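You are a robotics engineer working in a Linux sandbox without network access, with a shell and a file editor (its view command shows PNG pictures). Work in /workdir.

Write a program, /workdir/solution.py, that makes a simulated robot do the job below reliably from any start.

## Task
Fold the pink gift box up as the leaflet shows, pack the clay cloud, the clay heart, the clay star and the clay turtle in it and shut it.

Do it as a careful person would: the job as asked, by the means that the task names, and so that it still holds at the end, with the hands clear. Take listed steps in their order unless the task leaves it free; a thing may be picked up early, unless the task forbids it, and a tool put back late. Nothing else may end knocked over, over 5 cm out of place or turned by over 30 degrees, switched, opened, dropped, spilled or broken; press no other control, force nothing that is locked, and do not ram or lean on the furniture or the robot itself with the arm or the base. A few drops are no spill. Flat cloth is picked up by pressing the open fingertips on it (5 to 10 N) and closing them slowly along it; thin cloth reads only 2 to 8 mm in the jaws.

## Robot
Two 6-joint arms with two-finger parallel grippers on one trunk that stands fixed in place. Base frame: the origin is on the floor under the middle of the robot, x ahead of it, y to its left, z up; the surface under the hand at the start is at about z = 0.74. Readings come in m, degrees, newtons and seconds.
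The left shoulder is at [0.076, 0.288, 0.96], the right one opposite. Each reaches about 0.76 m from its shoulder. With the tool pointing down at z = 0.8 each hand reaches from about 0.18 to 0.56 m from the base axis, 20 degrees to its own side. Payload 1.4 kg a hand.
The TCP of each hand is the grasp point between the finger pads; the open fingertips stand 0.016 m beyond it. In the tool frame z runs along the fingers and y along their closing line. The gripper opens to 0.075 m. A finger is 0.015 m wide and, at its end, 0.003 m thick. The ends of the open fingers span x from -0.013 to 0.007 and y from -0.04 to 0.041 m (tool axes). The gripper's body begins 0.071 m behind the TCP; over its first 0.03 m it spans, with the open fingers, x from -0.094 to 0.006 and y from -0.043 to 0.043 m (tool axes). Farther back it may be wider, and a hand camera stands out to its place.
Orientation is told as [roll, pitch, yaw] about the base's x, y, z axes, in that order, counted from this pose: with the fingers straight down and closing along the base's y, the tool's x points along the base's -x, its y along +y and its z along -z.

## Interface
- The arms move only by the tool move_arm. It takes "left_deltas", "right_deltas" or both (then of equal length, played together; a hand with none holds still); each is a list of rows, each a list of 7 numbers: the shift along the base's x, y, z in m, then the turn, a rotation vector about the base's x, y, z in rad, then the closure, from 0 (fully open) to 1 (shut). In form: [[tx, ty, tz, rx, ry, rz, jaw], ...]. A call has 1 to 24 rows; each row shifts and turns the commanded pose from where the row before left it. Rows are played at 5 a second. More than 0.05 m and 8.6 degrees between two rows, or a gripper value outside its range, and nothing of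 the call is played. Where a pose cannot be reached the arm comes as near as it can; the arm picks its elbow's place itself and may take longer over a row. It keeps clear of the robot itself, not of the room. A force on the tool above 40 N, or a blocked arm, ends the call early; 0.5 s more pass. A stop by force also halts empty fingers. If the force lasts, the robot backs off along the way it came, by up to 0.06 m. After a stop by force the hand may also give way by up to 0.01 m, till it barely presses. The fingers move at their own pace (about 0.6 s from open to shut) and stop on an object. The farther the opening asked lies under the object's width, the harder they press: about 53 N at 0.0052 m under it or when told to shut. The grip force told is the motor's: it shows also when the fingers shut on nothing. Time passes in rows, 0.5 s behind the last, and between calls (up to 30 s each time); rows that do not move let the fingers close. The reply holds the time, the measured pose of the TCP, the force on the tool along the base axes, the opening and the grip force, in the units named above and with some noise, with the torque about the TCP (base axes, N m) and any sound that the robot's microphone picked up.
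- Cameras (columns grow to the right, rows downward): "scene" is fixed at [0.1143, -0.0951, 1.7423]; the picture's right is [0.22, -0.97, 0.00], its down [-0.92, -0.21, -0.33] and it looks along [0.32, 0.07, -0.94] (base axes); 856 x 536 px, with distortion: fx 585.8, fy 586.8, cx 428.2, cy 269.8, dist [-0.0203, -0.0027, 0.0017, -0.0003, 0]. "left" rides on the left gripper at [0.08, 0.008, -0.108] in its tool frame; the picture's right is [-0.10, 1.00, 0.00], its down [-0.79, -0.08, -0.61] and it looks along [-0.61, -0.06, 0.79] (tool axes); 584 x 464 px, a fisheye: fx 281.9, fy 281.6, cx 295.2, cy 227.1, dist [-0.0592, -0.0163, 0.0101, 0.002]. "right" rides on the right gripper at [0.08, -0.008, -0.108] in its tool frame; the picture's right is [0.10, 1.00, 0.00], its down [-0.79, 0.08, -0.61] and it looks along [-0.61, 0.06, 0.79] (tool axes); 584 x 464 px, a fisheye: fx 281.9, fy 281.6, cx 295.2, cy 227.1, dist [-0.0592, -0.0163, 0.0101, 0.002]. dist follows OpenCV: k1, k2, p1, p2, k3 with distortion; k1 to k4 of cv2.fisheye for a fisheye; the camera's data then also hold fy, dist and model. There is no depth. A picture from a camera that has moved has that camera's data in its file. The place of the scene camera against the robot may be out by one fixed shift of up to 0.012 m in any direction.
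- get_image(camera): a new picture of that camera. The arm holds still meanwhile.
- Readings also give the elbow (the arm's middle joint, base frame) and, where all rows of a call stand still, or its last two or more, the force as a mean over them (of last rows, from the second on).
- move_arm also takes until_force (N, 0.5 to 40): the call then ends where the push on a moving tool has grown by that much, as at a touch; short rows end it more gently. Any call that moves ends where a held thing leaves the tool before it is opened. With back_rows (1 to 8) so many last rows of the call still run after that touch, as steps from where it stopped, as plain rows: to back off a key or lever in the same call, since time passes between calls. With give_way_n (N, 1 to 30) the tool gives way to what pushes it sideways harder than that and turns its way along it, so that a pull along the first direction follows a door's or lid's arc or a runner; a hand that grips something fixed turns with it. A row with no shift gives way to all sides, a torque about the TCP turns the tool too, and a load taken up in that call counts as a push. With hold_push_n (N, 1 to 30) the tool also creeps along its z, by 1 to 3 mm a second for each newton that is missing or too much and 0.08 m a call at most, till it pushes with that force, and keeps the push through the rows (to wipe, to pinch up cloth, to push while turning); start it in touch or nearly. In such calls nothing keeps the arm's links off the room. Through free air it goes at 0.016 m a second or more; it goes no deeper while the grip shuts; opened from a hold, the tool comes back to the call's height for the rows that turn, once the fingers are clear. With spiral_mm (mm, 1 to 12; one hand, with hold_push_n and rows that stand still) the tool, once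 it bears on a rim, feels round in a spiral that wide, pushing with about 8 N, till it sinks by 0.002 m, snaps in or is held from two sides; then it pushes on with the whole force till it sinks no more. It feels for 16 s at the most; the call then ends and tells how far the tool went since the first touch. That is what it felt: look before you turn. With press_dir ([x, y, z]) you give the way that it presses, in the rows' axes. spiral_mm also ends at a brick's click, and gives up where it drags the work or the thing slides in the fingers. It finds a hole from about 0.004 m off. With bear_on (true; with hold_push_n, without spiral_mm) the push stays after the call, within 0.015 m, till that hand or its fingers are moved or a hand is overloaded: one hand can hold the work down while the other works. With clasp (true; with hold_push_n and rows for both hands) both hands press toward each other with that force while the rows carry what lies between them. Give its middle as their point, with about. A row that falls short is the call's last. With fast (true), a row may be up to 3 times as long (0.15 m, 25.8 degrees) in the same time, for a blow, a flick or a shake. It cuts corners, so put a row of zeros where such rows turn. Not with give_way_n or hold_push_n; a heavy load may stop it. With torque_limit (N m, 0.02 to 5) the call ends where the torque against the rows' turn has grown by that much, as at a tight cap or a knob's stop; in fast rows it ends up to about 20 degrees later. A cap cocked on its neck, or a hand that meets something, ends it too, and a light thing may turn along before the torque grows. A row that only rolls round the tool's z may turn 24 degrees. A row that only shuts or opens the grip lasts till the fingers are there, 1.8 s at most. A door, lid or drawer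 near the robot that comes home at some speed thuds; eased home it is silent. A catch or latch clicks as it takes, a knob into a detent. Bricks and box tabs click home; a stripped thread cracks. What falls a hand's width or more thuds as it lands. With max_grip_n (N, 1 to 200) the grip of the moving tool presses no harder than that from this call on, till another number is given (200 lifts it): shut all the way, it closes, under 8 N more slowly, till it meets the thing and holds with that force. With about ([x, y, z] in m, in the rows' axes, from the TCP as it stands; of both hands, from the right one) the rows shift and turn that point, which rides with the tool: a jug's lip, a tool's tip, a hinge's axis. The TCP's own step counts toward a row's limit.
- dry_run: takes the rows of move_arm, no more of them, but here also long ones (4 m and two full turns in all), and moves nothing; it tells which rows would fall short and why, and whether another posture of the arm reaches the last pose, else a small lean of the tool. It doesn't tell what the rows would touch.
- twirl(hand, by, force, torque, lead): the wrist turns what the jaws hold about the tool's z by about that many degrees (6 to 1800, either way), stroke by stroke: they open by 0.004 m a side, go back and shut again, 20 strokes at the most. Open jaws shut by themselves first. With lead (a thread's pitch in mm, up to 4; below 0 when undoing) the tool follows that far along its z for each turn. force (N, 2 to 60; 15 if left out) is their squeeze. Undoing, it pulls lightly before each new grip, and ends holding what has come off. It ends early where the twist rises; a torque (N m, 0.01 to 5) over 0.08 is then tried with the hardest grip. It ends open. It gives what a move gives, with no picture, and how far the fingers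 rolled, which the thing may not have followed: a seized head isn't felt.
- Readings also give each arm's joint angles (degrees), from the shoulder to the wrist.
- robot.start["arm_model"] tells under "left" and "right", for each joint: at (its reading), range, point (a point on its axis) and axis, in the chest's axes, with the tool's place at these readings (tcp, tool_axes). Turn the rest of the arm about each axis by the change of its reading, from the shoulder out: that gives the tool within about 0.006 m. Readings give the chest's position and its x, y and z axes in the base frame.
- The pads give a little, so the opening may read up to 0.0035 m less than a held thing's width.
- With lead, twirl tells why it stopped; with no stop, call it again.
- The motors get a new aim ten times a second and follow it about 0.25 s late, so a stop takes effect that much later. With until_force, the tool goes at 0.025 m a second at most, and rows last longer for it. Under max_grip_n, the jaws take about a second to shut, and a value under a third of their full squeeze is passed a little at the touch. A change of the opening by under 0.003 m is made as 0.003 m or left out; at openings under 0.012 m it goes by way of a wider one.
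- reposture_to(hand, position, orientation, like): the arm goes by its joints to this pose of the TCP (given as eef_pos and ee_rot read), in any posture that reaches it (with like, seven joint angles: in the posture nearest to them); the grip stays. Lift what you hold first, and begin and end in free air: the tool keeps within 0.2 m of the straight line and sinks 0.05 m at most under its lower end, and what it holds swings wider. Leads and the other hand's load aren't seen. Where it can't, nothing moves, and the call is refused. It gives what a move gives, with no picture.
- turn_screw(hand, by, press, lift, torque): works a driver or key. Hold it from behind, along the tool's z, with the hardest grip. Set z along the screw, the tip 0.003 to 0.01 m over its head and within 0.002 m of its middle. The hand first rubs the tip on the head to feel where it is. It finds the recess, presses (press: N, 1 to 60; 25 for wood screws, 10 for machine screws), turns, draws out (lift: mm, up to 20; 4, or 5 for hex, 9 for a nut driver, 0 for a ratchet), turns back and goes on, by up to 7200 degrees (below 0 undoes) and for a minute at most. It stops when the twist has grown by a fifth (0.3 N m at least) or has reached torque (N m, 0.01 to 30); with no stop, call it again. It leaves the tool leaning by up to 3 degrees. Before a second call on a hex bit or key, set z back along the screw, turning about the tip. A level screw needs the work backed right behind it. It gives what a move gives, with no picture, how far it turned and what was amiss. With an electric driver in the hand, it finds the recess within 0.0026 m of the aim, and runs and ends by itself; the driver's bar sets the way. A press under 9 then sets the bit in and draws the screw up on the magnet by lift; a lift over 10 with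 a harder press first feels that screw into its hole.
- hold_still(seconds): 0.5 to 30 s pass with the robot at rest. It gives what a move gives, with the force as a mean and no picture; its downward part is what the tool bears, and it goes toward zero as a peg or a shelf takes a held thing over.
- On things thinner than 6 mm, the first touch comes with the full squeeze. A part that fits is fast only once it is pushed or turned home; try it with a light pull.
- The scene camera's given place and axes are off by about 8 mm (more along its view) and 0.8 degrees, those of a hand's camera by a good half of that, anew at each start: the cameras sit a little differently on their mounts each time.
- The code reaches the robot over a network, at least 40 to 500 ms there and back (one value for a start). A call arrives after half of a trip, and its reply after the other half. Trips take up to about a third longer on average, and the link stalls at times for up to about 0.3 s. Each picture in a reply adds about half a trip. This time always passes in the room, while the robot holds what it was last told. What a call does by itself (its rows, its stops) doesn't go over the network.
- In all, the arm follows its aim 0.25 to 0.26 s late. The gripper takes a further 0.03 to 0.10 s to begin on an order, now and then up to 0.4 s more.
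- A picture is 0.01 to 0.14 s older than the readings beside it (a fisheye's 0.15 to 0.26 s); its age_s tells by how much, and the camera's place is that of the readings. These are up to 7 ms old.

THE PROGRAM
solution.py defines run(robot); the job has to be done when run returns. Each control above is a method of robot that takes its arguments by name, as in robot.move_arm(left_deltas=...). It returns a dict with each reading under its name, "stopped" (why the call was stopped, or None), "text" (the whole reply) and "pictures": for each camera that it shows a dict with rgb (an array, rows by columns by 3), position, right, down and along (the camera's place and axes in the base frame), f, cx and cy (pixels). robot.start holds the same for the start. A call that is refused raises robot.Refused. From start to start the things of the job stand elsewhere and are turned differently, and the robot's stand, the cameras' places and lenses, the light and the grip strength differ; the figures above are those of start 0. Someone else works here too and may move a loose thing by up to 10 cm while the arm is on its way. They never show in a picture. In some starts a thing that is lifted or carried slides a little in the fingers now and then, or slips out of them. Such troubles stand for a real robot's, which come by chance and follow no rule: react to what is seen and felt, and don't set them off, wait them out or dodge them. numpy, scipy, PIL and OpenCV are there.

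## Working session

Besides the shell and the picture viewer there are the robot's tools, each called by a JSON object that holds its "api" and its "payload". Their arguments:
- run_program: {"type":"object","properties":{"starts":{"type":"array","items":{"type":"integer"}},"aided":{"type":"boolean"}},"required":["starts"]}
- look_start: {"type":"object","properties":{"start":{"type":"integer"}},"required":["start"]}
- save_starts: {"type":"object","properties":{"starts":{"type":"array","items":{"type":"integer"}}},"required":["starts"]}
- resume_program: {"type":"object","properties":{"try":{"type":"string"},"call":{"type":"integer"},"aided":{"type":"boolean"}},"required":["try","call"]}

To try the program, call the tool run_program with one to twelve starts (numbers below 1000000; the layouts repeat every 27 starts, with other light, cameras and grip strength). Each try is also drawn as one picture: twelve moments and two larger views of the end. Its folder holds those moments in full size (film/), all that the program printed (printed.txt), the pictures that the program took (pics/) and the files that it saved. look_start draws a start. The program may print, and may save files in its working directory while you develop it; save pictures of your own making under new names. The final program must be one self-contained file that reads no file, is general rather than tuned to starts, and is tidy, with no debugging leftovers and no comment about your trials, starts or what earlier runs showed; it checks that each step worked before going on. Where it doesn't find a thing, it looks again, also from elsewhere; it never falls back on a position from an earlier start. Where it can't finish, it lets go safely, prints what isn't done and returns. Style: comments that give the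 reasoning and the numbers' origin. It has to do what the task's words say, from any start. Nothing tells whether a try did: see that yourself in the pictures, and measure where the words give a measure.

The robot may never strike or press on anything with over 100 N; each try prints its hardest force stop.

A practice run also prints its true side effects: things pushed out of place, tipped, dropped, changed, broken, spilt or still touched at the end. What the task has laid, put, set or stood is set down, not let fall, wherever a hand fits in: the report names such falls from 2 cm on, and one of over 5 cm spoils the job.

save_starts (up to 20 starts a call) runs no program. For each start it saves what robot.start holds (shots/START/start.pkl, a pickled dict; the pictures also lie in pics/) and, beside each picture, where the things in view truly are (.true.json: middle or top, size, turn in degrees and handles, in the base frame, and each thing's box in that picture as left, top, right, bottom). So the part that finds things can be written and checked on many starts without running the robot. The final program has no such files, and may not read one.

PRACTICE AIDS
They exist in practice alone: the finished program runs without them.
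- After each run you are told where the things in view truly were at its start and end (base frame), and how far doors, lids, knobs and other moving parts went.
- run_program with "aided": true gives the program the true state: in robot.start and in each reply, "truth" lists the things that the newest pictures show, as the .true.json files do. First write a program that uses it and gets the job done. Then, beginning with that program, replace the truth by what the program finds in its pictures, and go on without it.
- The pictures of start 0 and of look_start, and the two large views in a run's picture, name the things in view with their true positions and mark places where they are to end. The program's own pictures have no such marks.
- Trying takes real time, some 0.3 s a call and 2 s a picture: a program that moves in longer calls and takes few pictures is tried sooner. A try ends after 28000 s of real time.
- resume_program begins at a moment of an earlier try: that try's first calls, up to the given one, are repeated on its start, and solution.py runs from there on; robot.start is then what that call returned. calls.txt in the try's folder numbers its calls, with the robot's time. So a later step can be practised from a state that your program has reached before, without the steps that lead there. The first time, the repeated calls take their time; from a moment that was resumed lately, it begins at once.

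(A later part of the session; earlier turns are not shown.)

View /tmp/inside_088.png

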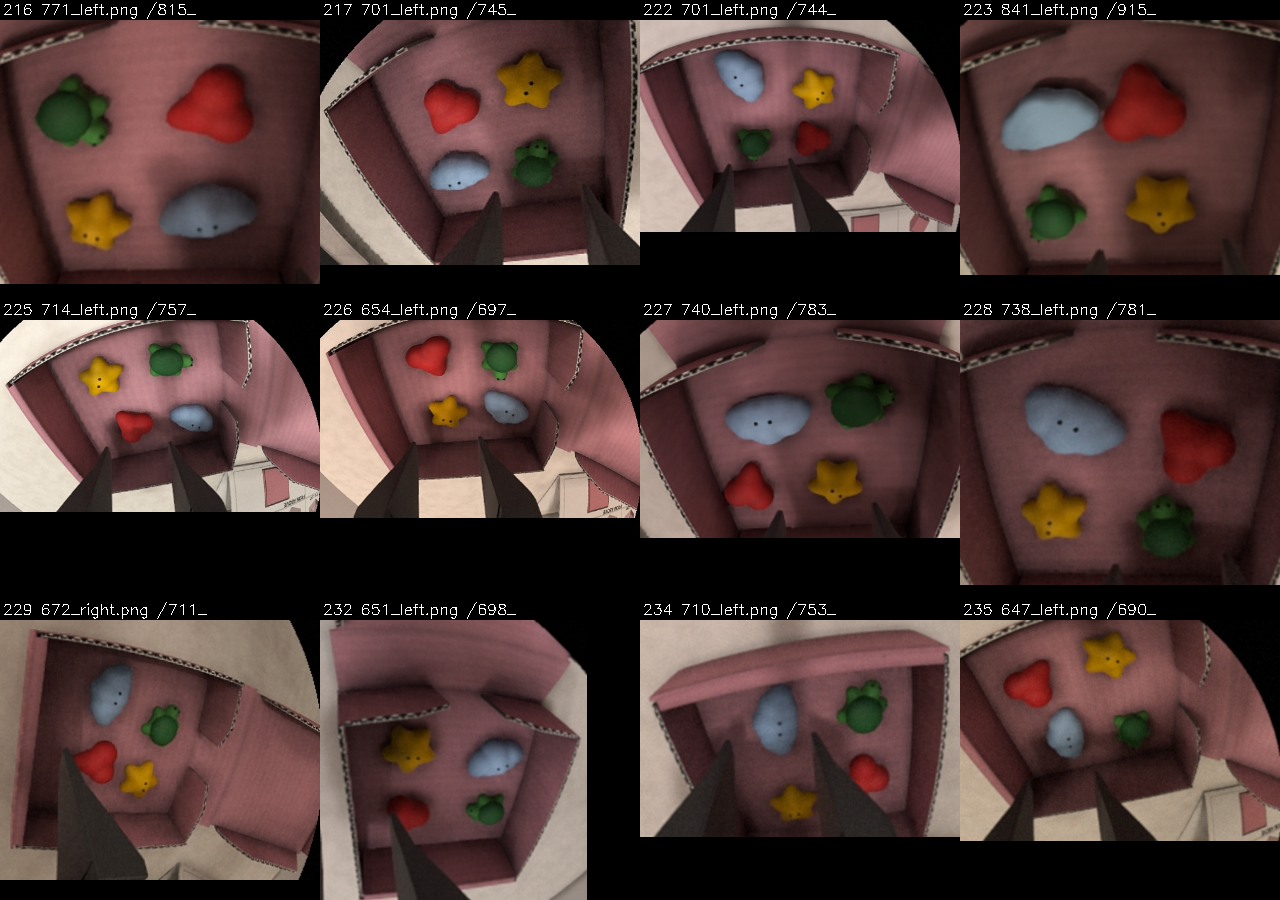

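View /tmp/ends_088.png

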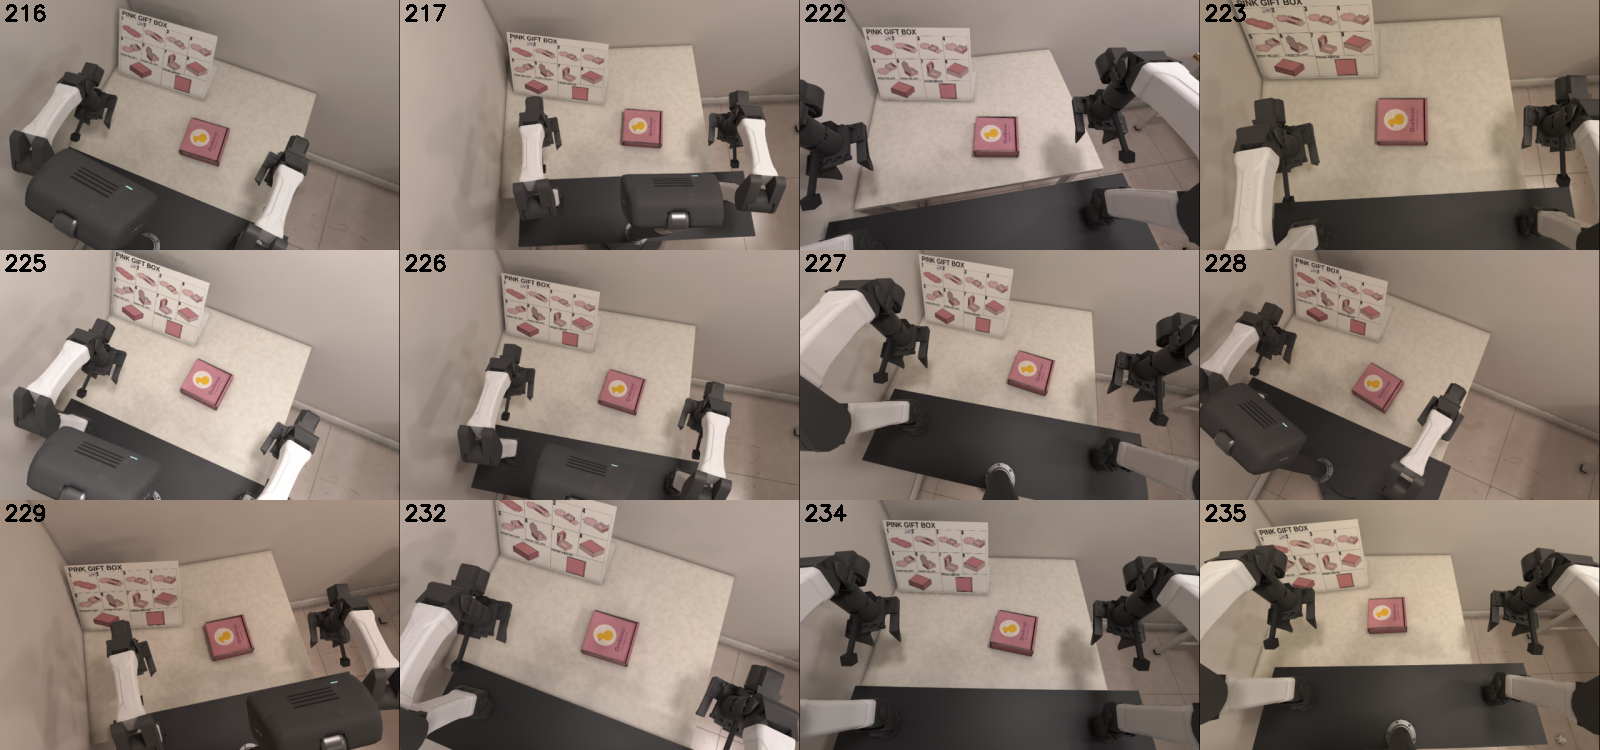

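```bash
cd /workdir && cmp solution.py old/solution_088.py && echo identical && python3 -m py_compile solution.py && echo compiles && wc -l solution.py && grep -nE "open\(|pickle|truth|np\.load|imread" solution.py | head; ls -d runs/088_* | wc -l
```

```text
identical
compiles
2808 solution.py
12
```

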